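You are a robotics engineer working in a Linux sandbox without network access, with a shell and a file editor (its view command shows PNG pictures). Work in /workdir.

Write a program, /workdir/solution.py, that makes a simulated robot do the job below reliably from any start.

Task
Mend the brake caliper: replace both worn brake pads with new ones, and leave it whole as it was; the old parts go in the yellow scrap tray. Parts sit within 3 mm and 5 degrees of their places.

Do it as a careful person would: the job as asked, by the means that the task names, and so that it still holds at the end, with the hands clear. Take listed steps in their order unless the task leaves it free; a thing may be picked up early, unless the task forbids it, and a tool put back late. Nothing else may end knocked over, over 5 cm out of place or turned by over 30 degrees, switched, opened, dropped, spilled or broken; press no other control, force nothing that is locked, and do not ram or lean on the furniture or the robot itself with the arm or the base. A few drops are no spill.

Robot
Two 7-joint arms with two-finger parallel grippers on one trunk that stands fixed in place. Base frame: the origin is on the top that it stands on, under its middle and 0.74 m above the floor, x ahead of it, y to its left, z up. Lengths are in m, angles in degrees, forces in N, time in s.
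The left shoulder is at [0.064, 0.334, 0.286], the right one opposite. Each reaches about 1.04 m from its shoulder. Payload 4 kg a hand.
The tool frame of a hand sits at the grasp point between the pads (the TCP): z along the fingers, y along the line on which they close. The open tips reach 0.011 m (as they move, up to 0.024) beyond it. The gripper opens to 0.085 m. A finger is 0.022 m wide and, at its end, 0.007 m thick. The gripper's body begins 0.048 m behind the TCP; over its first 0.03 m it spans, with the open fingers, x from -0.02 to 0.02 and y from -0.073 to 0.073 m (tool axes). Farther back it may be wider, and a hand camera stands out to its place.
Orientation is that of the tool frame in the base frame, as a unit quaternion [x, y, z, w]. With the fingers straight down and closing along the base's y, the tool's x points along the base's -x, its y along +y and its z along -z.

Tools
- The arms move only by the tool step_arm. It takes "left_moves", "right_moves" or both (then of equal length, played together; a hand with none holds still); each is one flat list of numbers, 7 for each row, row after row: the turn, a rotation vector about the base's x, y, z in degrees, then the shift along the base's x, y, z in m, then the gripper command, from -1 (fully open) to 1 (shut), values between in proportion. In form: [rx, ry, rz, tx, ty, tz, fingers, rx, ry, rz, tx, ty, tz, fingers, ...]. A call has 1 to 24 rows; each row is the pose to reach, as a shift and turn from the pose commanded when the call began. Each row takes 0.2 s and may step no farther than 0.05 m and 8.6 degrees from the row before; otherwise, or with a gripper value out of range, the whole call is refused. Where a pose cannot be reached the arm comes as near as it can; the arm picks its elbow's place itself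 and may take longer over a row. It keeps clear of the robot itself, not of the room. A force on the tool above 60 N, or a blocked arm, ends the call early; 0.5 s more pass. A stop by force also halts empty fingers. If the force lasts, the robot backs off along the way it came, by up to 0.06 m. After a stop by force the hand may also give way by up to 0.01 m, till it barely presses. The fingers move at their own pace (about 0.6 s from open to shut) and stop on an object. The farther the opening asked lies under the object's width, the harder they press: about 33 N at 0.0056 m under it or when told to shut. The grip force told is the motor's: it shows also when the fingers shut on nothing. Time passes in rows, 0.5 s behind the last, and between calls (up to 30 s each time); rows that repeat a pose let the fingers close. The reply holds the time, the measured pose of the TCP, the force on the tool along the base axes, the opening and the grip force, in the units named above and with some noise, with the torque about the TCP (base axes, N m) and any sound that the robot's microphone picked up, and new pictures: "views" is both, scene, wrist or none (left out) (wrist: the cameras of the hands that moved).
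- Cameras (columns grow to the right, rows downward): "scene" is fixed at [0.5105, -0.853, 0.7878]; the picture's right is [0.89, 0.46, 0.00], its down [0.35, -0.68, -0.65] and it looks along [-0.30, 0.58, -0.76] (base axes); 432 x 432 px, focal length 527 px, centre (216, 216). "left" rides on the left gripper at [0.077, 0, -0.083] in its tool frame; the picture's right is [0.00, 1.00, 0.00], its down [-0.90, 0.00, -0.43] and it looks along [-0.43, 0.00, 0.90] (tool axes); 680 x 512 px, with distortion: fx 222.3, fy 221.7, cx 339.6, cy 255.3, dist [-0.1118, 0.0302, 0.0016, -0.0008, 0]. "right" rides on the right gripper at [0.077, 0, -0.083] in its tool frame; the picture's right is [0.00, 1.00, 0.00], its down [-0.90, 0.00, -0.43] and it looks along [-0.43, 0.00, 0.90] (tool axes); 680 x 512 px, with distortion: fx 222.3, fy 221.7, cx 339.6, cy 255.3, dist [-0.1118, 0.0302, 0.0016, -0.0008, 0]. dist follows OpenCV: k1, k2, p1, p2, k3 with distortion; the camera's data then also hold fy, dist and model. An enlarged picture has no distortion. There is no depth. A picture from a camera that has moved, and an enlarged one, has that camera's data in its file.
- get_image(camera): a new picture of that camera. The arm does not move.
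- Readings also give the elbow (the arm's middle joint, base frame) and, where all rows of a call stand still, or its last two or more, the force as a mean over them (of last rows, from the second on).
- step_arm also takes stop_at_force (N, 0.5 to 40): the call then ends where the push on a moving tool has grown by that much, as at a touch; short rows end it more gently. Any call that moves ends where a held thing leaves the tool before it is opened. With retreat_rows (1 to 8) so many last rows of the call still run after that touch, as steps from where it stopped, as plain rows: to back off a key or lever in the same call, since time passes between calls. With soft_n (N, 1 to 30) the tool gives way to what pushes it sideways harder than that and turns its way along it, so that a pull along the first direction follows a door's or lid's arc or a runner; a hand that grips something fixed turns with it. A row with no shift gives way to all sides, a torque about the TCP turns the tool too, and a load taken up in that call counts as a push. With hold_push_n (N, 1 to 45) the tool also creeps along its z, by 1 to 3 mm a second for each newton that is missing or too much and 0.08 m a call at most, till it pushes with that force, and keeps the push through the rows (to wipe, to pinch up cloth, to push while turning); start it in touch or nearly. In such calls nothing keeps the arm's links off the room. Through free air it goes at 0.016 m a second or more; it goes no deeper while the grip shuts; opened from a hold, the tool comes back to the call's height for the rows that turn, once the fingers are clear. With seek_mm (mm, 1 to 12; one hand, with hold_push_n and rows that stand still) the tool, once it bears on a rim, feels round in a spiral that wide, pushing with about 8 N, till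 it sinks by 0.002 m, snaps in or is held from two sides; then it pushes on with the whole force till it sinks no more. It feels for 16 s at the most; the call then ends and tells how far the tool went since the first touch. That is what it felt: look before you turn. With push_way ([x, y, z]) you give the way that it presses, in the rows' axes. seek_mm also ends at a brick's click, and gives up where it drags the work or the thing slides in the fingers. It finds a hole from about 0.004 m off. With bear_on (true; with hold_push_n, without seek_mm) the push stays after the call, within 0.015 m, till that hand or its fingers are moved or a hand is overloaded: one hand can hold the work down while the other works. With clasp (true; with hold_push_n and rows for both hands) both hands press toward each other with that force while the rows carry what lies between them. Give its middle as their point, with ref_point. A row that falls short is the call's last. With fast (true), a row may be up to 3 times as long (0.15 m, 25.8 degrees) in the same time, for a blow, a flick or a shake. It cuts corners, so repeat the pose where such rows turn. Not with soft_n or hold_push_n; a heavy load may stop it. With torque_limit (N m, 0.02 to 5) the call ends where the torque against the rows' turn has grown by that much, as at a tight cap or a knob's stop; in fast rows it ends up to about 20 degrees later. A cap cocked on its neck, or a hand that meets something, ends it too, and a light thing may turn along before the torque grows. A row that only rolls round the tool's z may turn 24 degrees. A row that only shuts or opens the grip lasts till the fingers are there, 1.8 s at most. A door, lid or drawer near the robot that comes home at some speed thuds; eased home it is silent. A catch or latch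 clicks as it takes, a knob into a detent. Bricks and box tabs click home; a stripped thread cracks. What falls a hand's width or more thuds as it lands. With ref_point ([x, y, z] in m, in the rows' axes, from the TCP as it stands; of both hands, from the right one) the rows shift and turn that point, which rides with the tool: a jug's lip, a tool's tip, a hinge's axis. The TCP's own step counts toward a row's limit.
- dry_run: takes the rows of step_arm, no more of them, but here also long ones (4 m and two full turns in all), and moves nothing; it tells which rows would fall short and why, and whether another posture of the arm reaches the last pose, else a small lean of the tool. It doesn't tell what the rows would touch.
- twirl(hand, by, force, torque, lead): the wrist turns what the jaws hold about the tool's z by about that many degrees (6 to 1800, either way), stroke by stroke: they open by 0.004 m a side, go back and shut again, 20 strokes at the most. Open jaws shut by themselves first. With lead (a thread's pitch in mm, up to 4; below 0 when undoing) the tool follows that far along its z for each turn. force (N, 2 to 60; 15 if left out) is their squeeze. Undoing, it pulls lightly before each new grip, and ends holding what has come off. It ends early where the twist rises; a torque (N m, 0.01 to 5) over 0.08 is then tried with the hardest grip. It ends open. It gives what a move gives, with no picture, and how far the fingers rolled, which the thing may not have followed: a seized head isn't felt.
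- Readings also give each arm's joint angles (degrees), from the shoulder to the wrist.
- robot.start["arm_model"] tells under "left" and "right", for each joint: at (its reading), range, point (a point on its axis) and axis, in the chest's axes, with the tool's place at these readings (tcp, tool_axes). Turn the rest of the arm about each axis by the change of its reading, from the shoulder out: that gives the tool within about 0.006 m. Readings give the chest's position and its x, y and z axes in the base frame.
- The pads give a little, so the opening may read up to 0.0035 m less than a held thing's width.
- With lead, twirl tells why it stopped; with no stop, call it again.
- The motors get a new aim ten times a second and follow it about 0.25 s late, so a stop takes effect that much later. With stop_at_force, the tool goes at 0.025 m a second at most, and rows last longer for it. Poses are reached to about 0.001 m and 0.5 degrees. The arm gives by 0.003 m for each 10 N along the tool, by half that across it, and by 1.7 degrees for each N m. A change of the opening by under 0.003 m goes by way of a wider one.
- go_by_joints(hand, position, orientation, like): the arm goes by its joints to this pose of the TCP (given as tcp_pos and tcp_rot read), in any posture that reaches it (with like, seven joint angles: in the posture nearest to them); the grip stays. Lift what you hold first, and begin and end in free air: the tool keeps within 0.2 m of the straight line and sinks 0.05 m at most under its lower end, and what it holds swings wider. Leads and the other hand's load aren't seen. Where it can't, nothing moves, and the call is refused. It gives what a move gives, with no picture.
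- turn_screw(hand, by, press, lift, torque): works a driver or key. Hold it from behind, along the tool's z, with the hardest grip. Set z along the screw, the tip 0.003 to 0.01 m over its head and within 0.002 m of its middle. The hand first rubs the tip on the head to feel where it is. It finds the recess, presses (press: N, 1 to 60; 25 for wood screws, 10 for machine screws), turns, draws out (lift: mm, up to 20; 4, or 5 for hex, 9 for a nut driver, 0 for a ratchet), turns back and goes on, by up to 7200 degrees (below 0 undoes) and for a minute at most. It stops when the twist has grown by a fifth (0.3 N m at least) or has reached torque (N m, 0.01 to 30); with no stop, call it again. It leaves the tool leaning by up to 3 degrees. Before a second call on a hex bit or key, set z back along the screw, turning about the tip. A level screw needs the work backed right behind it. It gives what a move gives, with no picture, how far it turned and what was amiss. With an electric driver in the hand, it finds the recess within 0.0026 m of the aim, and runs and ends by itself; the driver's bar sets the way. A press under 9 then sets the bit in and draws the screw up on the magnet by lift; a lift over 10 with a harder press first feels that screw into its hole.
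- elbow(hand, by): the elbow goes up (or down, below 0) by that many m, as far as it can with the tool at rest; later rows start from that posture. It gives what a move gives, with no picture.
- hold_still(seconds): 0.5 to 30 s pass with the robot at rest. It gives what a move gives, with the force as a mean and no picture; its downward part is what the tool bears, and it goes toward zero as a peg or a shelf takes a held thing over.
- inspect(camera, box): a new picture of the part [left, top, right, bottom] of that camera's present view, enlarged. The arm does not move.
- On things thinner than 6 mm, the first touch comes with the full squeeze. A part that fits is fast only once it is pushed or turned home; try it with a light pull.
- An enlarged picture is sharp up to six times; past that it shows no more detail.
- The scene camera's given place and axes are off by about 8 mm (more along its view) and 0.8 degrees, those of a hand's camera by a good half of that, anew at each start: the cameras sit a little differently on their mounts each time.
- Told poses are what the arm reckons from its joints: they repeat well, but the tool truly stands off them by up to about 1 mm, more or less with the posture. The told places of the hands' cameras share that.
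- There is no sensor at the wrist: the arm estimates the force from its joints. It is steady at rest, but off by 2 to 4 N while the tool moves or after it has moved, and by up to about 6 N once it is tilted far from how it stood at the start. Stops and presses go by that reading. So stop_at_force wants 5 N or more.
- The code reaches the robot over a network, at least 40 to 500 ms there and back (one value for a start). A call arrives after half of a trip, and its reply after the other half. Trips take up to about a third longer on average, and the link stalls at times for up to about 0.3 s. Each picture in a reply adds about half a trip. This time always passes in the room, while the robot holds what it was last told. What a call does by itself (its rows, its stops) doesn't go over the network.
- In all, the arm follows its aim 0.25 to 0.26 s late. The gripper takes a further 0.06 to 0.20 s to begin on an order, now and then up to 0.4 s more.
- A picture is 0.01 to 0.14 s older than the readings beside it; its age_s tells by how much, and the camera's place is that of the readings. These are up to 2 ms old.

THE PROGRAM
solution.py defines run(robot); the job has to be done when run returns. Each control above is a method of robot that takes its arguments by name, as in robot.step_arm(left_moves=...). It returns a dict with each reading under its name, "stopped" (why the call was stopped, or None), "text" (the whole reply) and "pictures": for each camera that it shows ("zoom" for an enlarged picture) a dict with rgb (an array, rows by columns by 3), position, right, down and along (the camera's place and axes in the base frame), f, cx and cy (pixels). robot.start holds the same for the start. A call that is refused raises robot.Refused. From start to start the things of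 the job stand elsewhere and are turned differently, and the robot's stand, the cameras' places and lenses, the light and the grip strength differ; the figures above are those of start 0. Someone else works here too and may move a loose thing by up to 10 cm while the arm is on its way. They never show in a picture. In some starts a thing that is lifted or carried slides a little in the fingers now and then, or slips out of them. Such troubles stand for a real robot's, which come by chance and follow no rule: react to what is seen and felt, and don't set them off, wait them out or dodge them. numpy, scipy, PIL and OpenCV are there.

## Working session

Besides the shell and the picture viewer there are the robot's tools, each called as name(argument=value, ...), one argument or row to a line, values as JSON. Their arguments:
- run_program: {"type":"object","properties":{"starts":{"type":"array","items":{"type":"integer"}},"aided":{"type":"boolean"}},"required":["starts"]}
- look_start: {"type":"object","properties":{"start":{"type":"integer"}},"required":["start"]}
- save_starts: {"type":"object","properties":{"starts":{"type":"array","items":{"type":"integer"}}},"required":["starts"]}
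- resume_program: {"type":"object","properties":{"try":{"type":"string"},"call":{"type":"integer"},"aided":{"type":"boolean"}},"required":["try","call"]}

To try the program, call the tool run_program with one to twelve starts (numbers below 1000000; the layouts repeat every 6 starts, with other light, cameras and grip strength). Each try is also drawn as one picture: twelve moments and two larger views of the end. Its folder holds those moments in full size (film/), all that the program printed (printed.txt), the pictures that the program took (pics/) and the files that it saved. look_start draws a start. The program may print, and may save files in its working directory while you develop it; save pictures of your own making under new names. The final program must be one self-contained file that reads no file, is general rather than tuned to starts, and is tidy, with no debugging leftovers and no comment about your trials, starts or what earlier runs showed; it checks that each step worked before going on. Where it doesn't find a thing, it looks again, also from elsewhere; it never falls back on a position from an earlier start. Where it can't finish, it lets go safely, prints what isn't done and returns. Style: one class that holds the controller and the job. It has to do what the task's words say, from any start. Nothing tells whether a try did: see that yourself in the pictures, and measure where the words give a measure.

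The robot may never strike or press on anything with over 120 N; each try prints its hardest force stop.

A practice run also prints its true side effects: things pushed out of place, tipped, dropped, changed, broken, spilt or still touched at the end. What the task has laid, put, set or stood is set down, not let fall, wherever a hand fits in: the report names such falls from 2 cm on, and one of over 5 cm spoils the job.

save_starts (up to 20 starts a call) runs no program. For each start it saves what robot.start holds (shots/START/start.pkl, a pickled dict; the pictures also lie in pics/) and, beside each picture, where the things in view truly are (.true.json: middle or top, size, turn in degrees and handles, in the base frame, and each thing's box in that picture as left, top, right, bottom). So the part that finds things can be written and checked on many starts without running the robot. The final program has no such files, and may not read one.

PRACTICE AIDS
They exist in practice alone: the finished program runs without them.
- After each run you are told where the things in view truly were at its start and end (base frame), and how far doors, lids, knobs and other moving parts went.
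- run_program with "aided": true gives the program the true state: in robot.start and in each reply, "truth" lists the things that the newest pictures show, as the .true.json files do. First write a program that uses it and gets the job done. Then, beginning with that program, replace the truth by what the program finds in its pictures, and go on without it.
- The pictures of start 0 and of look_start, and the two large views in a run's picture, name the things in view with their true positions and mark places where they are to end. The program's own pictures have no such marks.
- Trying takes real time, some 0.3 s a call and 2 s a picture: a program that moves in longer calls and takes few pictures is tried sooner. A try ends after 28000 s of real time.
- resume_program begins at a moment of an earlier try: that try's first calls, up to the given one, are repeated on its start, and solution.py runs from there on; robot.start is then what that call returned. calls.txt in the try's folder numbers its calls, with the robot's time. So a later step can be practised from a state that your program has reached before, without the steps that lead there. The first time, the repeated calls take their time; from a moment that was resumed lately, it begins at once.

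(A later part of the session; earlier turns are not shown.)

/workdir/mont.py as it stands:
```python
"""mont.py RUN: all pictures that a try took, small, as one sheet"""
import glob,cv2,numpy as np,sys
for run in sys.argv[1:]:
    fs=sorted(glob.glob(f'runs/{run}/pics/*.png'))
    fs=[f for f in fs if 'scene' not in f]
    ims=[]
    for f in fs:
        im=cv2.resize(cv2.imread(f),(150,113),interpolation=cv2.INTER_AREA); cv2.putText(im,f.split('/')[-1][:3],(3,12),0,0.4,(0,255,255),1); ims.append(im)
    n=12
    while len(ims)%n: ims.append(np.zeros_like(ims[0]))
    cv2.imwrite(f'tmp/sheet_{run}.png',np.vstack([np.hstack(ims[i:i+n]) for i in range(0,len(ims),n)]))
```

View /workdir/tmp/m_x.png

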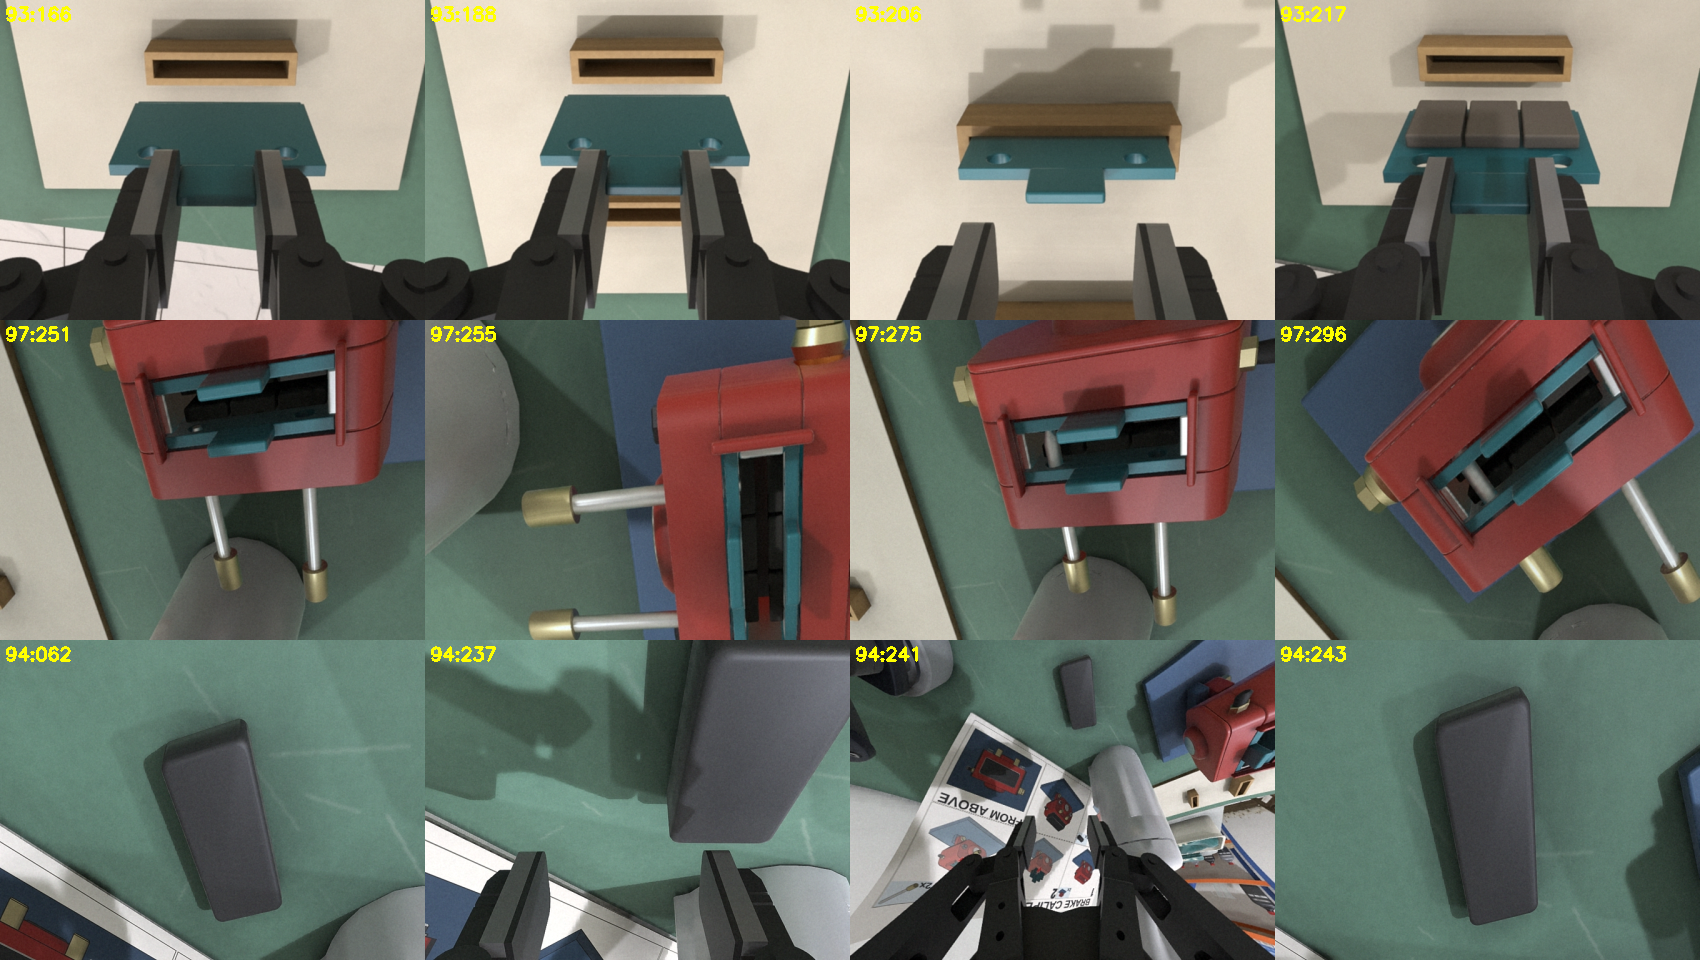

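run_program(
  starts=[314160,271831,161804,141423,577216,693149,866028,223609,707108,919191,434296,123455],
  aided=false,
)

```text
start 314160: the program ran to its end; ended at 403 s after 227 calls; force stops 0; side effects: none; picture: runs/042_start314160/film.png
truly, at the start (base frame, m): brake caliper middle [0.228, -0.302, 0.056], turned 95.0 degrees; new brake pad middle [0.249, -0.607, 0.039], turned 80.0 degrees; new brake pad middle [0.16, -0.592, 0.039], turned 80.0 degrees; pad pin middle [0.241, -0.322, 0.098], turned 95.0 degrees; pad pin middle [0.237, -0.28, 0.098], turned 95.0 degrees; dust cover middle [0.228, -0.302, 0.116], turned 95.0 degrees; yellow scrap tray top [0.233, -0.022, 0.004], turned 57.0 degrees; brake pad board middle [0.197, -0.598, 0.016], turned 80.0 degrees; yellow scrap tray middle [0.233, -0.022, 0.02], turned 57.0 degrees
truly, at the end (base frame, m): brake caliper middle [0.228, -0.302, 0.056], turned 95.0 degrees; new brake pad middle [0.234, -0.301, 0.09], turned -85.0 degrees; new brake pad middle [0.221, -0.302, 0.09], turned 95.0 degrees; pad pin middle [0.241, -0.322, 0.098], turned 95.0 degrees; pad pin middle [0.237, -0.279, 0.098], turned 95.0 degrees; dust cover middle [0.228, -0.302, 0.116], turned 95.0 degrees; worn brake pad middle [0.266, -0.045, 0.007], turned 57.0 degrees; worn brake pad middle [0.201, -0.002, 0.007], turned 56.0 degrees; yellow scrap tray top [0.233, -0.022, 0.004], turned 57.0 degrees

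start 271831: the program ran to its end; ended at 497 s after 303 calls; force stops 0; side effects: none; picture: runs/042_start271831/film.png
truly, at the start (base frame, m): brake caliper middle [0.201, 0.264, 0.056], turned -98.0 degrees; new brake pad middle [0.114, 0.557, 0.039], turned -103.0 degrees; new brake pad middle [0.201, 0.537, 0.039], turned -103.0 degrees; pad pin middle [0.193, 0.286, 0.098], turned -98.0 degrees; pad pin middle [0.187, 0.245, 0.098], turned -98.0 degrees; dust cover middle [0.201, 0.264, 0.116], turned -98.0 degrees; yellow scrap tray top [0.232, 0.002, 0.004], turned -119.0 degrees; brake caliper leaflet middle [0.483, 0.207, 0.133], turned -89.0 degrees; yellow scrap tray middle [0.232, 0.002, 0.02], turned -119.0 degrees; brake pad board middle [0.165, 0.545, 0.016], turned -103.0 degrees
truly, at the end (base frame, m): brake caliper middle [0.201, 0.263, 0.056], turned -98.0 degrees; new brake pad middle [0.195, 0.264, 0.09], turned 82.0 degrees; new brake pad middle [0.207, 0.263, 0.09], turned -98.0 degrees; pad pin middle [0.193, 0.286, 0.098], turned -98.0 degrees; pad pin middle [0.187, 0.244, 0.098], turned -98.0 degrees; dust cover middle [0.201, 0.263, 0.116], turned -98.0 degrees; worn brake pad middle [0.199, 0.024, 0.007], turned 120.0 degrees; worn brake pad middle [0.265, -0.018, 0.007], turned 120.0 degrees; yellow scrap tray top [0.232, 0.002, 0.004], turned -119.0 degrees; brake caliper leaflet middle [0.483, 0.207, 0.133], turned -89.0 degrees

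start 161804: the program ran to its end; ended at 421 s after 234 calls; force stops 0; side effects: none; picture: runs/042_start161804/film.png
truly, at the start (base frame, m): brake caliper middle [0.207, 0.28, 0.056], turned -66.0 degrees; new brake pad middle [0.12, 0.556, 0.039], turned -90.0 degrees; new brake pad middle [0.21, 0.555, 0.039], turned -90.0 degrees; pad pin middle [0.188, 0.295, 0.098], turned -66.0 degrees; pad pin middle [0.205, 0.257, 0.098], turned -66.0 degrees; dust cover middle [0.207, 0.28, 0.116], turned -66.0 degrees; yellow scrap tray top [0.185, 0.01, 0.004], turned -110.0 degrees; brake caliper leaflet middle [0.472, 0.195, 0.133], turned -103.0 degrees; yellow scrap tray middle [0.185, 0.01, 0.02], turned -110.0 degrees
truly, at the end (base frame, m): brake caliper middle [0.207, 0.28, 0.056], turned -66.0 degrees; new brake pad middle [0.213, 0.283, 0.09], turned -66.0 degrees; new brake pad middle [0.201, 0.278, 0.09], turned 114.0 degrees; pad pin middle [0.188, 0.295, 0.098], turned -66.0 degrees; pad pin middle [0.205, 0.257, 0.098], turned -66.0 degrees; dust cover middle [0.207, 0.28, 0.116], turned -66.0 degrees; worn brake pad middle [0.15, 0.024, 0.007], turned 100.0 degrees; worn brake pad middle [0.224, -0.003, 0.007], turned -50.0 degrees; yellow scrap tray top [0.185, 0.01, 0.004], turned -110.0 degrees; brake caliper leaflet middle [0.472, 0.195, 0.133], turned -103.0 degrees

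start 141423: the program ran to its end; ended at 441 s after 233 calls; force stops 0; side effects: none; picture: runs/042_start141423/film.png
truly, at the start (base frame, m): brake caliper middle [0.32, 0.211, 0.056], turned 169.0 degrees; new brake pad middle [0.559, 0.261, 0.039], turned -171.0 degrees; new brake pad middle [0.572, 0.172, 0.039], turned -171.0 degrees; pad pin middle [0.344, 0.218, 0.098], turned 169.0 degrees; pad pin middle [0.302, 0.226, 0.098], turned 169.0 degrees; dust cover middle [0.32, 0.211, 0.116], turned 169.0 degrees; yellow scrap tray top [0.064, 0.166, 0.004], turned 178.0 degrees; brake caliper leaflet middle [0.319, -0.088, 0.133], turned 174.0 degrees; brake pad board middle [0.567, 0.209, 0.016], turned -171.0 degrees; yellow scrap tray middle [0.064, 0.166, 0.02], turned 178.0 degrees
truly, at the end (base frame, m): brake caliper middle [0.32, 0.211, 0.056], turned 169.0 degrees; new brake pad middle [0.322, 0.217, 0.09], turned -11.0 degrees; new brake pad middle [0.319, 0.205, 0.09], turned 169.0 degrees; pad pin middle [0.343, 0.218, 0.098], turned 169.0 degrees; pad pin middle [0.301, 0.226, 0.098], turned 169.0 degrees; dust cover middle [0.32, 0.211, 0.116], turned 169.0 degrees; worn brake pad middle [0.066, 0.205, 0.007], turned -123.0 degrees; worn brake pad middle [0.065, 0.125, 0.007], turned -123.0 degrees; yellow scrap tray top [0.063, 0.166, 0.004], turned 178.0 degrees; brake caliper leaflet middle [0.319, -0.088, 0.133], turned 174.0 degrees

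start 577216: the program ran to its end; ended at 475 s after 230 calls; force stops 0; side effects: none; picture: runs/042_start577216/film.png
truly, at the start (base frame, m): brake caliper middle [0.208, -0.311, 0.056], turned 83.0 degrees; new brake pad middle [0.26, -0.584, 0.039], turned 87.0 degrees; new brake pad middle [0.17, -0.579, 0.039], turned 87.0 degrees; pad pin middle [0.216, -0.333, 0.098], turned 83.0 degrees; pad pin middle [0.221, -0.291, 0.098], turned 83.0 degrees; dust cover middle [0.208, -0.311, 0.116], turned 83.0 degrees; yellow scrap tray top [0.206, -0.013, 0.004], turned 84.0 degrees; brake pad board middle [0.207, -0.581, 0.016], turned 87.0 degrees
truly, at the end (base frame, m): brake caliper middle [0.208, -0.311, 0.056], turned 83.0 degrees; new brake pad middle [0.214, -0.312, 0.09], turned -97.0 degrees; new brake pad middle [0.201, -0.31, 0.09], turned 83.0 degrees; pad pin middle [0.216, -0.332, 0.098], turned 83.0 degrees; pad pin middle [0.221, -0.291, 0.098], turned 83.0 degrees; dust cover middle [0.208, -0.311, 0.116], turned 83.0 degrees; worn brake pad middle [0.169, -0.008, 0.007], turned -96.0 degrees; worn brake pad middle [0.243, -0.015, 0.007], turned -126.0 degrees; yellow scrap tray top [0.206, -0.013, 0.004], turned 84.0 degrees

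start 693149: the program ran to its end; ended at 470 s after 287 calls; force stops 0; side effects: none; picture: runs/042_start693149/film.png
truly, at the start (base frame, m): brake caliper middle [0.204, 0.25, 0.056], turned -98.0 degrees; new brake pad middle [0.201, 0.542, 0.039], turned -86.0 degrees; pad pin middle [0.196, 0.273, 0.098], turned -98.0 degrees; pad pin middle [0.19, 0.231, 0.098], turned -98.0 degrees; dust cover middle [0.204, 0.25, 0.116], turned -98.0 degrees; yellow scrap tray top [0.195, -0.015, 0.004], turned -88.0 degrees; brake caliper leaflet middle [0.462, 0.219, 0.133], turned -87.0 degrees; yellow scrap tray middle [0.195, -0.015, 0.02], turned -88.0 degrees; brake pad board middle [0.164, 0.539, 0.016], turned -86.0 degrees; teal t-shirt middle [0.515, 0.892, 0.038], its own corners (two of the hem, then the upper outer ends) [[0.387, 0.941, 0.006], [0.457, 0.784, 0.006], [0.534, 0.811, 0.018], [0.478, 0.945, 0.005]], the middle of its top edge [0.558, 0.81, 0.008], 13% lying open
truly, at the end (base frame, m): brake caliper middle [0.204, 0.25, 0.056], turned -98.0 degrees; new brake pad middle [0.21, 0.25, 0.09], turned -99.0 degrees; new brake pad middle [0.197, 0.251, 0.09], turned 82.0 degrees; pad pin middle [0.196, 0.272, 0.098], turned -99.0 degrees; pad pin middle [0.19, 0.231, 0.098], turned -98.0 degrees; dust cover middle [0.204, 0.25, 0.116], turned -98.0 degrees; worn brake pad middle [0.157, -0.016, 0.007], turned 92.0 degrees; worn brake pad middle [0.236, -0.013, 0.007], turned -57.0 degrees; yellow scrap tray top [0.195, -0.015, 0.004], turned -88.0 degrees; brake caliper leaflet middle [0.462, 0.219, 0.133], turned -87.0 degrees

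start 866028: the program ran to its end; ended at 404 s after 235 calls; force stops 0; side effects: none; picture: runs/042_start866028/film.png
truly, at the start (base frame, m): brake caliper middle [0.228, -0.302, 0.056], turned 95.0 degrees; new brake pad middle [0.249, -0.607, 0.039], turned 80.0 degrees; new brake pad middle [0.16, -0.592, 0.039], turned 80.0 degrees; pad pin middle [0.241, -0.322, 0.098], turned 95.0 degrees; pad pin middle [0.237, -0.28, 0.098], turned 95.0 degrees; dust cover middle [0.228, -0.302, 0.116], turned 95.0 degrees; yellow scrap tray top [0.233, -0.022, 0.004], turned 57.0 degrees; yellow scrap tray middle [0.233, -0.022, 0.02], turned 57.0 degrees; brake pad board middle [0.197, -0.598, 0.016], turned 80.0 degrees
truly, at the end (base frame, m): brake caliper middle [0.228, -0.302, 0.056], turned 95.0 degrees; new brake pad middle [0.235, -0.301, 0.09], turned -84.0 degrees; new brake pad middle [0.222, -0.302, 0.09], turned 95.0 degrees; pad pin middle [0.241, -0.322, 0.098], turned 96.0 degrees; pad pin middle [0.237, -0.28, 0.098], turned 95.0 degrees; dust cover middle [0.228, -0.302, 0.116], turned 95.0 degrees; worn brake pad middle [0.264, -0.042, 0.007], turned 56.0 degrees; worn brake pad middle [0.202, -0.002, 0.007], turned 57.0 degrees; yellow scrap tray top [0.233, -0.023, 0.004], turned 57.0 degrees

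start 223609: the program ran to its end; ended at 484 s after 306 calls; force stops 0; side effects: none; picture: runs/042_start223609/film.png
truly, at the start (base frame, m): brake caliper middle [0.201, 0.264, 0.056], turned -98.0 degrees; new brake pad middle [0.114, 0.557, 0.039], turned -103.0 degrees; new brake pad middle [0.201, 0.537, 0.039], turned -103.0 degrees; pad pin middle [0.193, 0.286, 0.098], turned -98.0 degrees; pad pin middle [0.187, 0.245, 0.098], turned -98.0 degrees; dust cover middle [0.201, 0.264, 0.116], turned -98.0 degrees; yellow scrap tray top [0.232, 0.002, 0.004], turned -119.0 degrees; brake caliper leaflet middle [0.483, 0.207, 0.133], turned -89.0 degrees; yellow scrap tray middle [0.232, 0.002, 0.02], turned -119.0 degrees; brake pad board middle [0.165, 0.545, 0.016], turned -103.0 degrees; teal t-shirt middle [0.515, 0.892, 0.038], its own corners (two of the hem, then the upper outer ends) [[0.387, 0.941, 0.006], [0.457, 0.784, 0.006], [0.534, 0.811, 0.018], [0.478, 0.945, 0.005]], the middle of its top edge [0.558, 0.81, 0.008], 13% lying open
truly, at the end (base frame, m): brake caliper middle [0.201, 0.264, 0.056], turned -98.0 degrees; new brake pad middle [0.195, 0.265, 0.09], turned 82.0 degrees; new brake pad middle [0.207, 0.263, 0.09], turned -98.0 degrees; pad pin middle [0.193, 0.286, 0.098], turned -98.0 degrees; pad pin middle [0.187, 0.244, 0.098], turned -97.0 degrees; dust cover middle [0.201, 0.264, 0.116], turned -98.0 degrees; worn brake pad middle [0.198, 0.022, 0.007], turned 120.0 degrees; worn brake pad middle [0.266, -0.018, 0.007], turned 121.0 degrees; yellow scrap tray top [0.232, 0.002, 0.004], turned -119.0 degrees; brake caliper leaflet middle [0.483, 0.207, 0.133], turned -89.0 degrees

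start 707108: the program ran to its end; ended at 467 s after 239 calls; force stops 0; side effects: none; picture: runs/042_start707108/film.png
truly, at the start (base frame, m): brake caliper middle [0.207, 0.28, 0.056], turned -66.0 degrees; new brake pad middle [0.12, 0.556, 0.039], turned -90.0 degrees; new brake pad middle [0.21, 0.555, 0.039], turned -90.0 degrees; pad pin middle [0.188, 0.295, 0.098], turned -66.0 degrees; pad pin middle [0.205, 0.257, 0.098], turned -66.0 degrees; dust cover middle [0.207, 0.28, 0.116], turned -66.0 degrees; yellow scrap tray top [0.185, 0.01, 0.004], turned -110.0 degrees; brake caliper leaflet middle [0.472, 0.195, 0.133], turned -103.0 degrees; brake pad board middle [0.173, 0.556, 0.016], turned -90.0 degrees; yellow scrap tray middle [0.185, 0.01, 0.02], turned -110.0 degrees
truly, at the end (base frame, m): brake caliper middle [0.207, 0.28, 0.056], turned -66.0 degrees; new brake pad middle [0.213, 0.283, 0.09], turned -66.0 degrees; new brake pad middle [0.201, 0.278, 0.09], turned 114.0 degrees; pad pin middle [0.188, 0.295, 0.098], turned -66.0 degrees; pad pin middle [0.205, 0.257, 0.098], turned -66.0 degrees; dust cover middle [0.207, 0.28, 0.116], turned -66.0 degrees; worn brake pad middle [0.149, 0.024, 0.007], turned 100.0 degrees; worn brake pad middle [0.224, -0.003, 0.007], turned -50.0 degrees; yellow scrap tray top [0.185, 0.01, 0.004], turned -110.0 degrees; brake caliper leaflet middle [0.472, 0.195, 0.133], turned -103.0 degrees

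start 919191: the program ran to its end; ended at 437 s after 227 calls; force stops 0; side effects: none; picture: runs/042_start919191/film.png
truly, at the start (base frame, m): brake caliper middle [0.32, 0.211, 0.056], turned 169.0 degrees; new brake pad middle [0.559, 0.261, 0.039], turned -171.0 degrees; new brake pad middle [0.572, 0.172, 0.039], turned -171.0 degrees; pad pin middle [0.344, 0.218, 0.098], turned 169.0 degrees; pad pin middle [0.302, 0.226, 0.098], turned 169.0 degrees; dust cover middle [0.32, 0.211, 0.116], turned 169.0 degrees; yellow scrap tray top [0.063, 0.166, 0.004], turned 178.0 degrees; brake caliper leaflet middle [0.319, -0.087, 0.133], turned 174.0 degrees; brake pad board middle [0.567, 0.209, 0.016], turned -171.0 degrees
truly, at the end (base frame, m): brake caliper middle [0.32, 0.211, 0.056], turned 169.0 degrees; new brake pad middle [0.319, 0.205, 0.09], turned 169.0 degrees; new brake pad middle [0.322, 0.218, 0.09], turned -11.0 degrees; pad pin middle [0.343, 0.218, 0.098], turned 169.0 degrees; pad pin middle [0.302, 0.226, 0.098], turned 169.0 degrees; dust cover middle [0.32, 0.211, 0.116], turned 169.0 degrees; worn brake pad middle [0.066, 0.205, 0.007], turned -122.0 degrees; worn brake pad middle [0.063, 0.125, 0.007], turned -123.0 degrees; yellow scrap tray top [0.063, 0.166, 0.004], turned 178.0 degrees; brake caliper leaflet middle [0.319, -0.087, 0.133], turned 174.0 degrees

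start 434296: the program ran to its end; ended at 445 s after 262 calls; force stops 0; side effects: none; picture: runs/042_start434296/film.png
truly, at the start (base frame, m): brake caliper middle [0.208, -0.311, 0.056], turned 83.0 degrees; new brake pad middle [0.26, -0.584, 0.039], turned 87.0 degrees; new brake pad middle [0.17, -0.579, 0.039], turned 87.0 degrees; pad pin middle [0.216, -0.333, 0.098], turned 83.0 degrees; pad pin middle [0.221, -0.291, 0.098], turned 83.0 degrees; dust cover middle [0.208, -0.311, 0.116], turned 83.0 degrees; yellow scrap tray top [0.206, -0.013, 0.004], turned 84.0 degrees; brake pad board middle [0.207, -0.581, 0.016], turned 87.0 degrees; yellow scrap tray middle [0.206, -0.013, 0.02], turned 84.0 degrees
truly, at the end (base frame, m): brake caliper middle [0.208, -0.311, 0.056], turned 83.0 degrees; new brake pad middle [0.214, -0.312, 0.09], turned -97.0 degrees; new brake pad middle [0.201, -0.31, 0.09], turned 83.0 degrees; pad pin middle [0.216, -0.332, 0.098], turned 83.0 degrees; pad pin middle [0.221, -0.291, 0.098], turned 83.0 degrees; dust cover middle [0.208, -0.311, 0.116], turned 83.0 degrees; worn brake pad middle [0.168, -0.009, 0.007], turned -96.0 degrees; worn brake pad middle [0.244, -0.015, 0.007], turned -125.0 degrees; yellow scrap tray top [0.206, -0.013, 0.004], turned 84.0 degrees

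start 123455: the program ran to its end; ended at 520 s after 281 calls; force stops 0; side effects: none; picture: runs/042_start123455/film.png
truly, at the start (base frame, m): brake caliper middle [0.204, 0.25, 0.056], turned -98.0 degrees; new brake pad middle [0.111, 0.536, 0.039], turned -86.0 degrees; new brake pad middle [0.201, 0.542, 0.039], turned -86.0 degrees; pad pin middle [0.196, 0.273, 0.098], turned -98.0 degrees; pad pin middle [0.19, 0.231, 0.098], turned -98.0 degrees; dust cover middle [0.204, 0.25, 0.116], turned -98.0 degrees; yellow scrap tray top [0.195, -0.015, 0.004], turned -88.0 degrees; brake caliper leaflet middle [0.462, 0.219, 0.133], turned -87.0 degrees; yellow scrap tray middle [0.195, -0.015, 0.02], turned -88.0 degrees; washing basket middle [0.393, 0.884, 0.043], turned -90.0 degrees; teal t-shirt middle [0.515, 0.892, 0.038], its own corners (two of the hem, then the upper outer ends) [[0.387, 0.941, 0.006], [0.457, 0.784, 0.006], [0.534, 0.811, 0.018], [0.478, 0.945, 0.005]], the middle of its top edge [0.558, 0.81, 0.008], 13% lying open; brake pad board middle [0.164, 0.539, 0.016], turned -86.0 degrees; teal t-shirt middle [0.263, 0.882, 0.04], its own corners (two of the hem, then the upper outer ends) [[0.328, 0.902, 0.006], [0.316, 0.912, 0.006], [0.348, 0.877, 0.005], [0.299, 0.997, 0.044]], the middle of its top edge [0.215, 0.914, 0.08], 12% lying open
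truly, at the end (base frame, m): brake caliper middle [0.204, 0.25, 0.056], turned -98.0 degrees; new brake pad middle [0.21, 0.25, 0.09], turned -98.0 degrees; new brake pad middle [0.197, 0.251, 0.09], turned 82.0 degrees; pad pin middle [0.196, 0.273, 0.098], turned -98.0 degrees; pad pin middle [0.19, 0.231, 0.098], turned -98.0 degrees; dust cover middle [0.204, 0.25, 0.116], turned -98.0 degrees; worn brake pad middle [0.159, -0.015, 0.007], turned 122.0 degrees; worn brake pad middle [0.236, -0.014, 0.007], turned -57.0 degrees; yellow scrap tray top [0.195, -0.015, 0.004], turned -88.0 degrees; brake caliper leaflet middle [0.462, 0.219, 0.133], turned -87.0 degrees
```

```bash
cd /workdir; for d in runs/042_start*; do echo "$d printed[$(cat $d/printed.txt)] $(awk '{print $4}' $d/calls.txt | sort | uniq -c | tr -s ' \n' ' ') late wide: $(awk '$4=="get_image" && $2>65 {printf "%s(%ss) ", $1,$2}' $d/calls.txt)"; done; python3 mont.py 042_start434296 042_start693149 042_start866028 042_start223609 042_start271831
```

```text
runs/042_start123455 printed[]  7 get_image 15 hold_still 84 inspect 175 step_arm  late wide: 
runs/042_start141423 printed[]  8 get_image 8 hold_still 64 inspect 153 step_arm  late wide: 
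runs/042_start161804 printed[]  7 get_image 1 go_by_joints 7 hold_still 62 inspect 157 step_arm  late wide: 
runs/042_start223609 printed[]  7 get_image 18 hold_still 92 inspect 189 step_arm  late wide: 
runs/042_start271831 printed[]  7 get_image 18 hold_still 92 inspect 186 step_arm  late wide: 
runs/042_start314160 printed[]  7 get_image 10 hold_still 67 inspect 143 step_arm  late wide: 
runs/042_start434296 printed[]  8 get_image 12 hold_still 76 inspect 166 step_arm  late wide: 204(347.2s) 
runs/042_start577216 printed[]  7 get_image 10 hold_still 67 inspect 146 step_arm  late wide: 
runs/042_start693149 printed[]  7 get_image 15 hold_still 87 inspect 178 step_arm  late wide: 
runs/042_start707108 printed[]  7 get_image 1 go_by_joints 8 hold_still 64 inspect 159 step_arm  late wide: 
runs/042_start866028 printed[]  7 get_image 10 hold_still 69 inspect 149 step_arm  late wide: 
runs/042_start919191 printed[]  8 get_image 6 hold_still 61 inspect 152 step_arm  late wide: 
```

View /workdir/tmp/sheet_042_start434296.png

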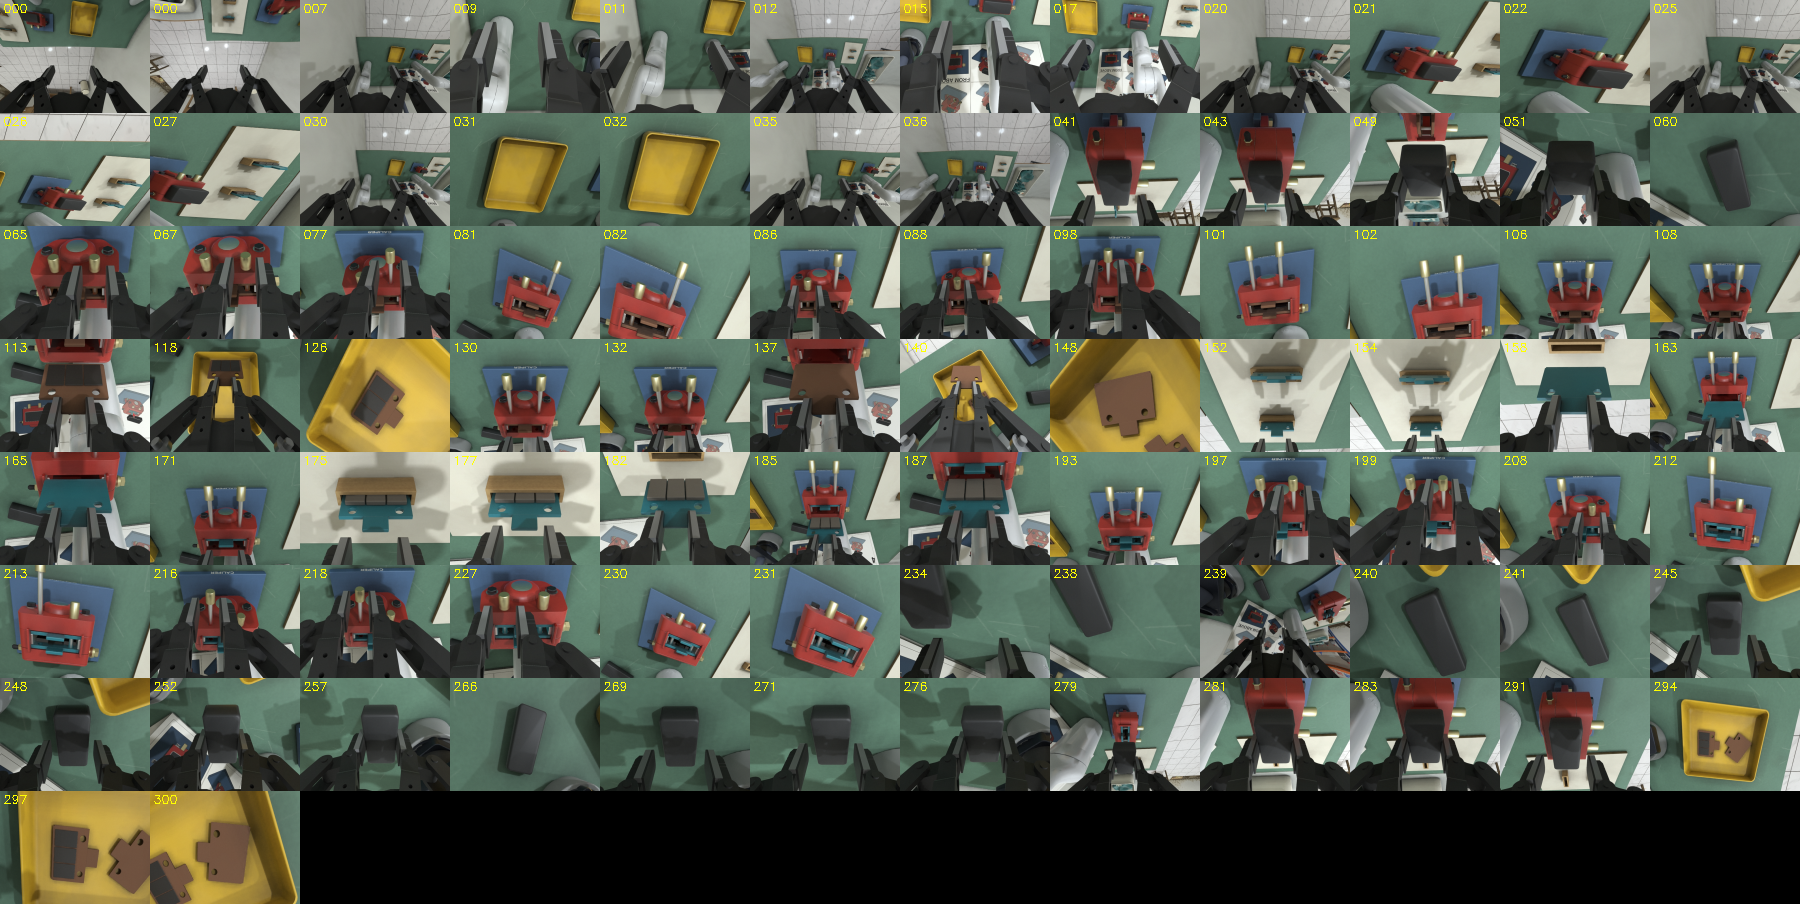

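View /workdir/tmp/sheet_042_start693149.png

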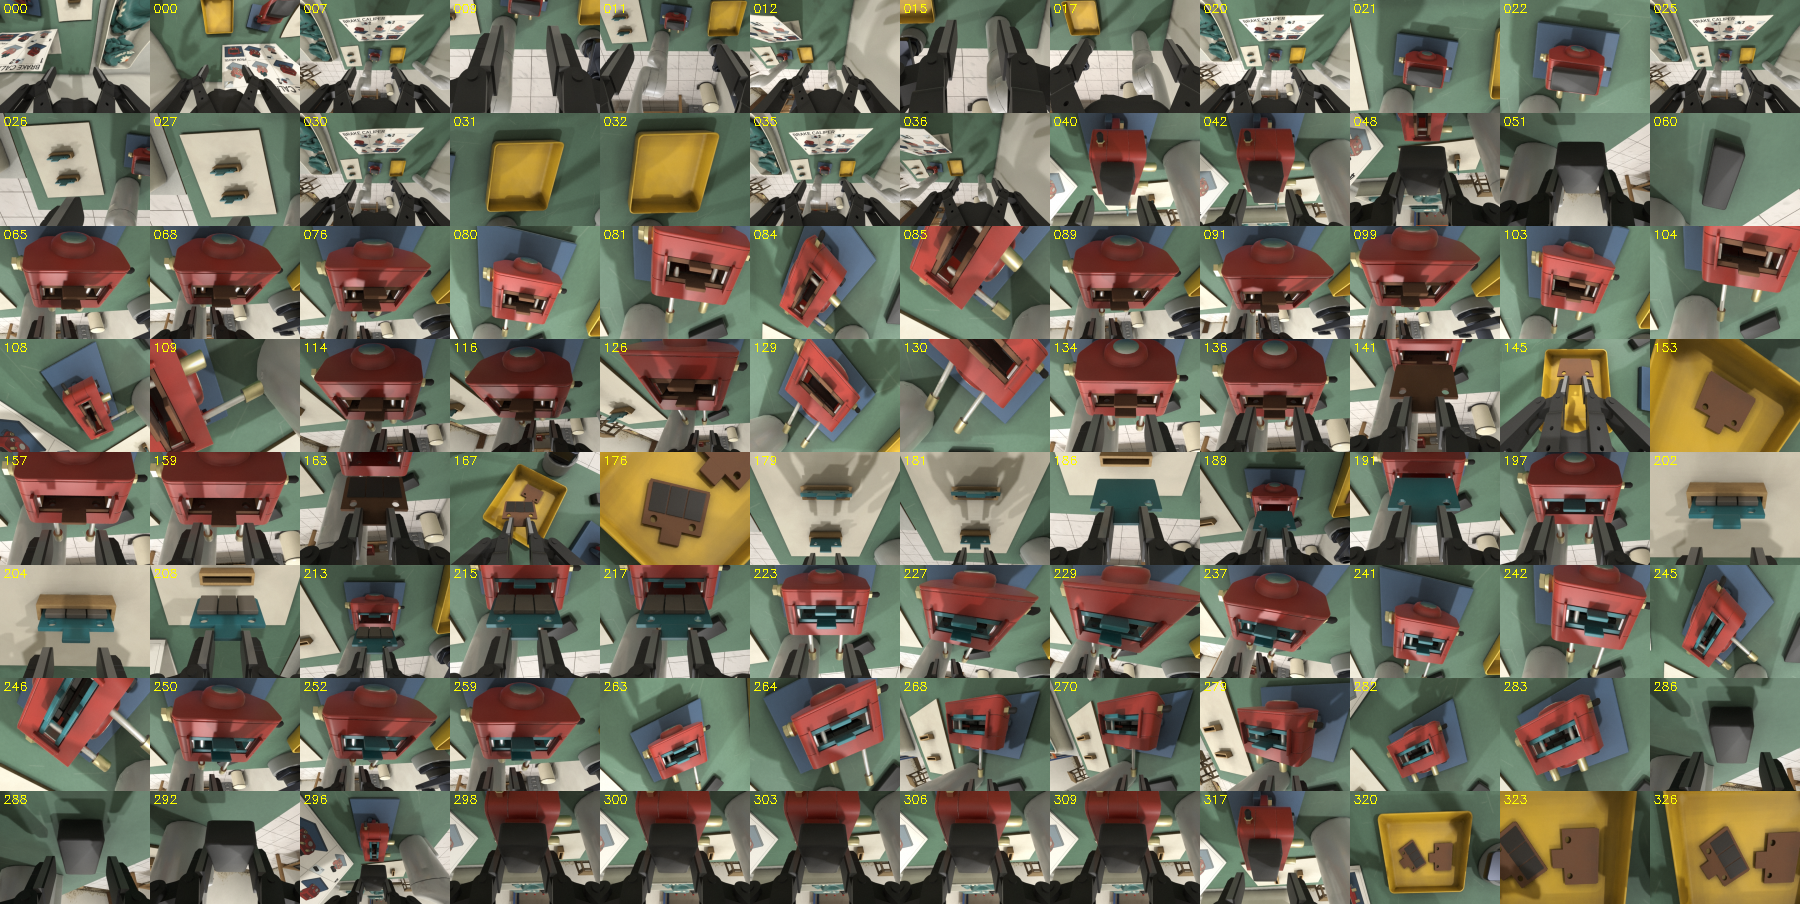

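View /workdir/tmp/sheet_042_start223609.png

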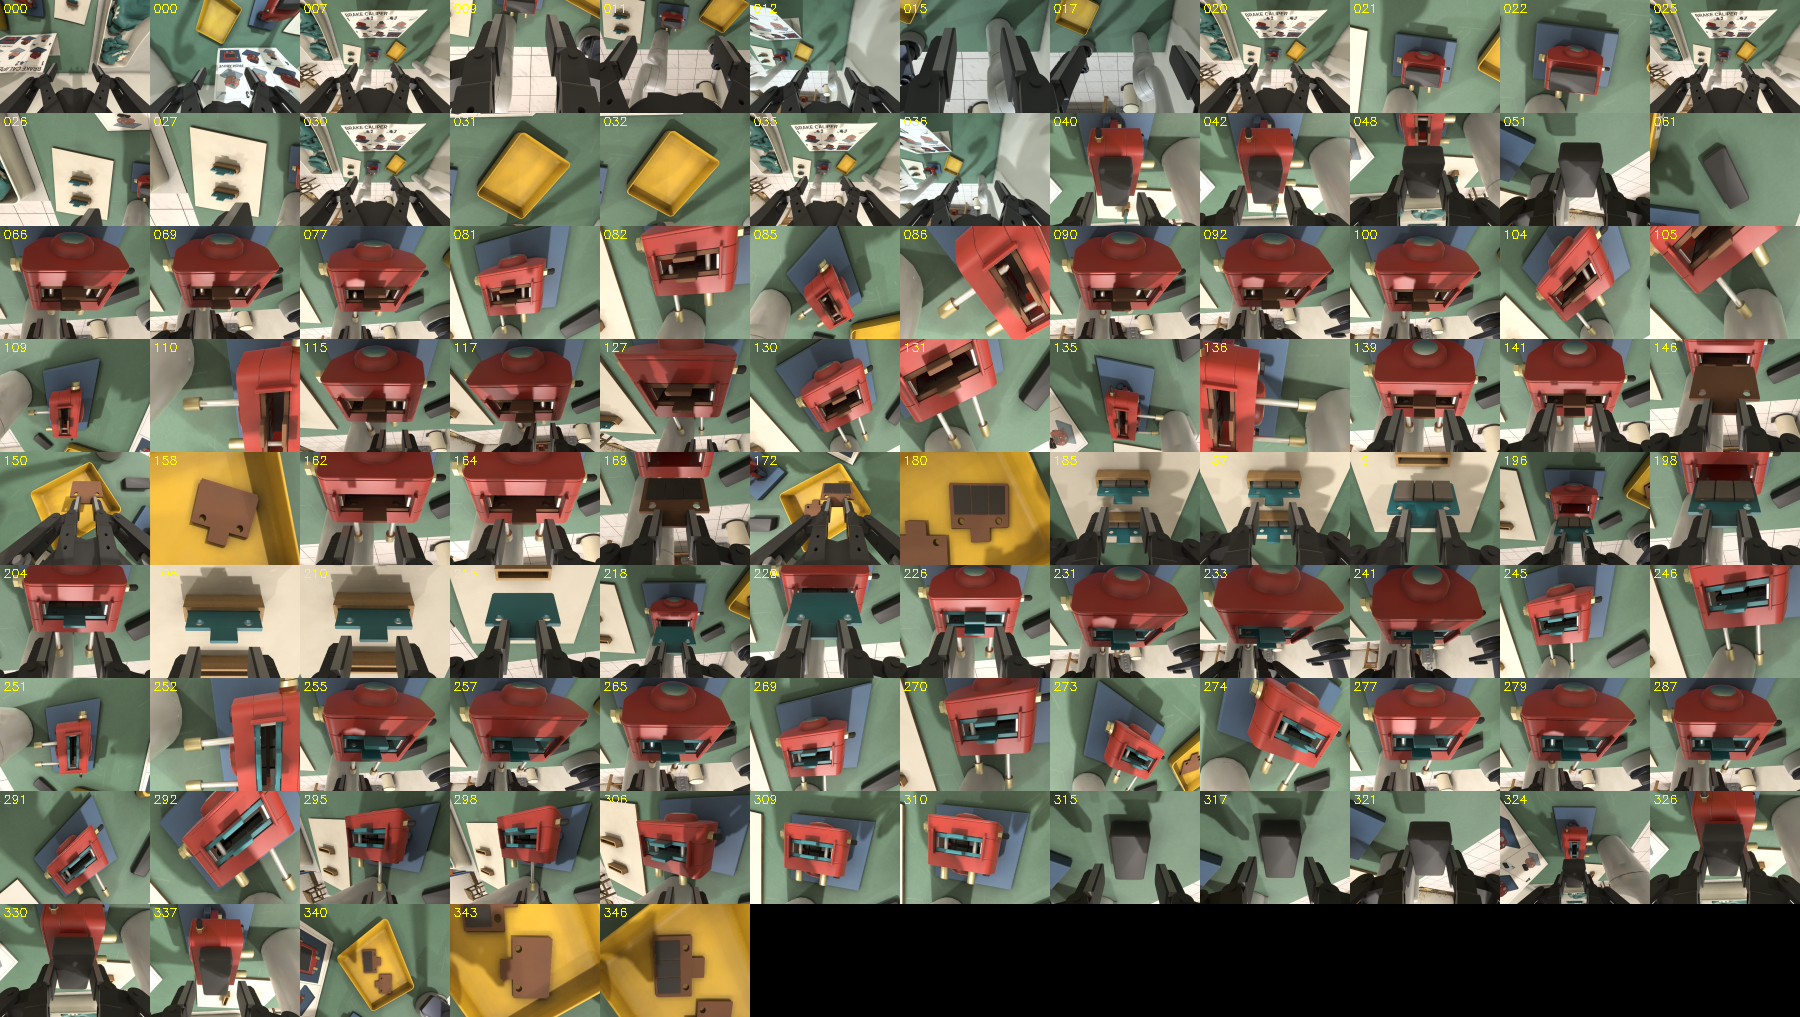

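View /workdir/tmp/sheet_042_start271831.png

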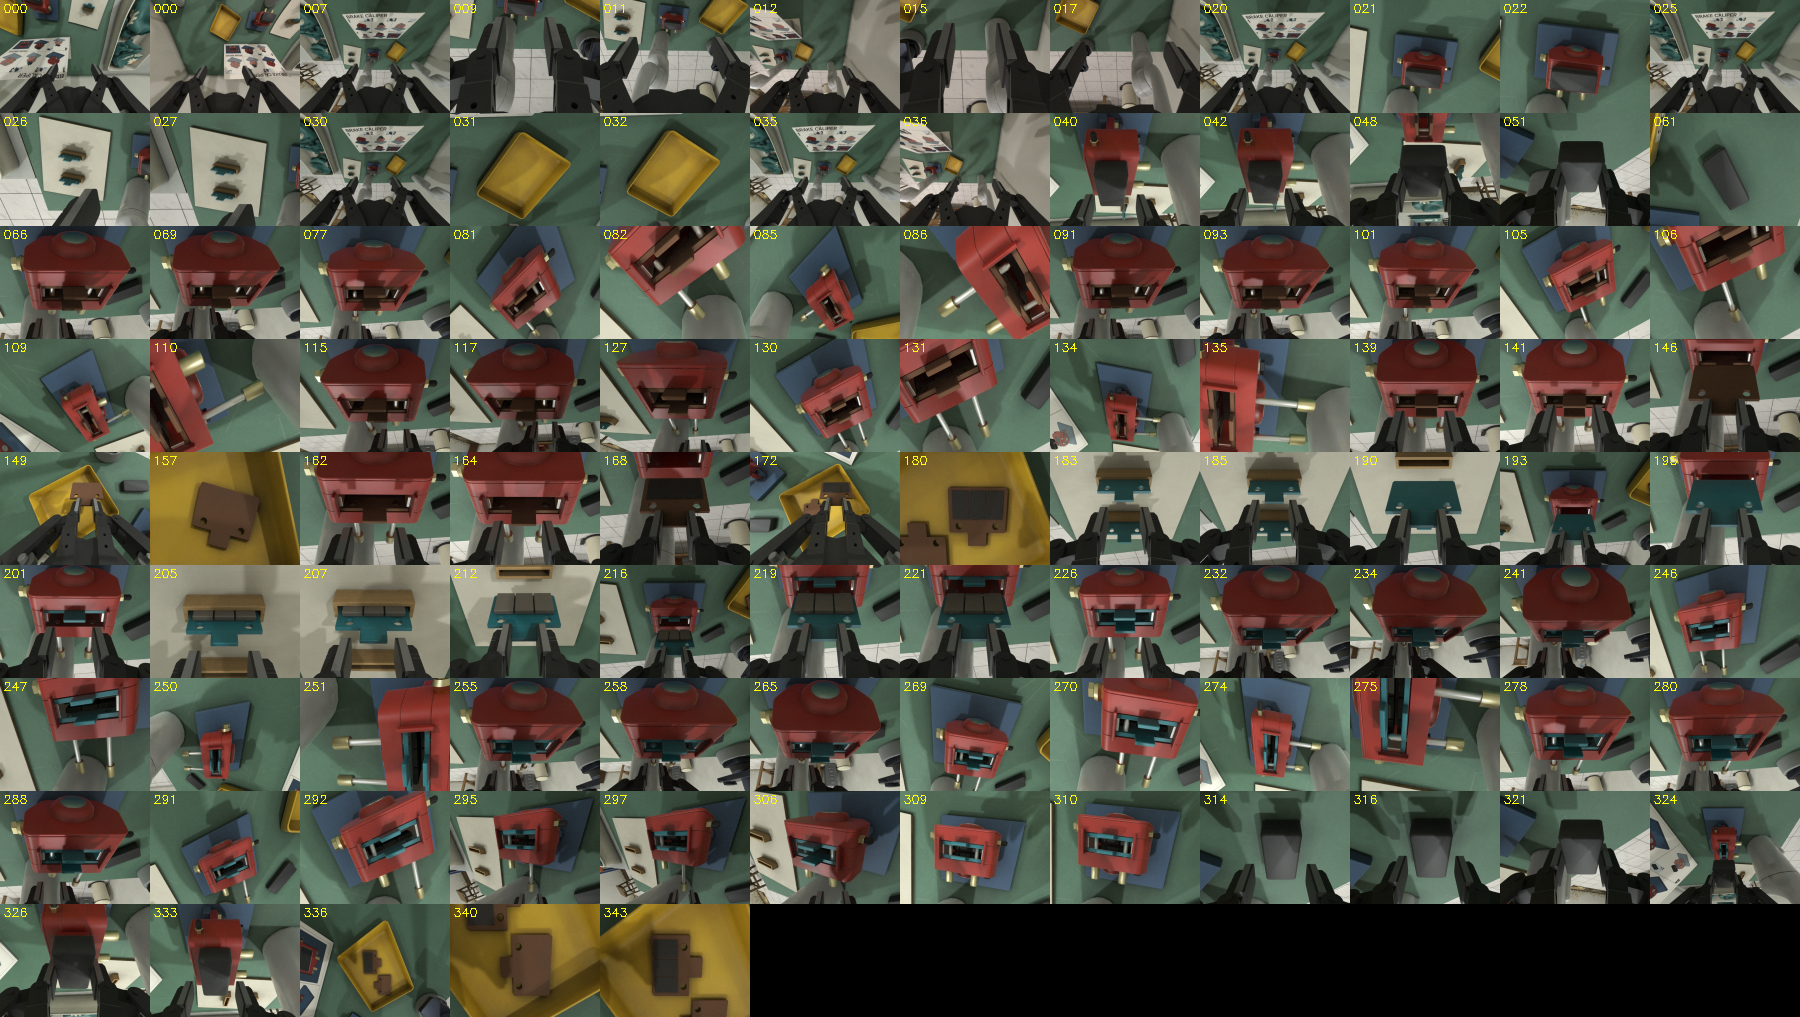

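```bash
cd /workdir && cmp solution.py runs/042_start123455/solution.py && cmp solution.py runs/041_start87/solution.py && echo same; grep -n "^class \|^import \|^from \|print(" solution.py; grep -n -i "#.*\(trial\|earlier\|start [0-9]\|debug\|todo\)" solution.py; awk 'length>120' solution.py | wc -l
```

```text
same
12:from contextlib import contextmanager
13:from functools import lru_cache
14:from itertools import chain, islice, permutations, product
15:from types import SimpleNamespace as Record
17:import cv2
18:import numpy as np
19:from scipy import ndimage
20:from scipy.optimize import least_squares
21:from scipy.spatial import ConvexHull
22:from scipy.spatial.transform import Rotation
922:class CaliperJob:
972:            print(f"Stopped: {problem}. Not done: {'; '.join(label for label, _ in steps)}.")
976:            print(f"The hands are not clear: {problem}.")
0
```

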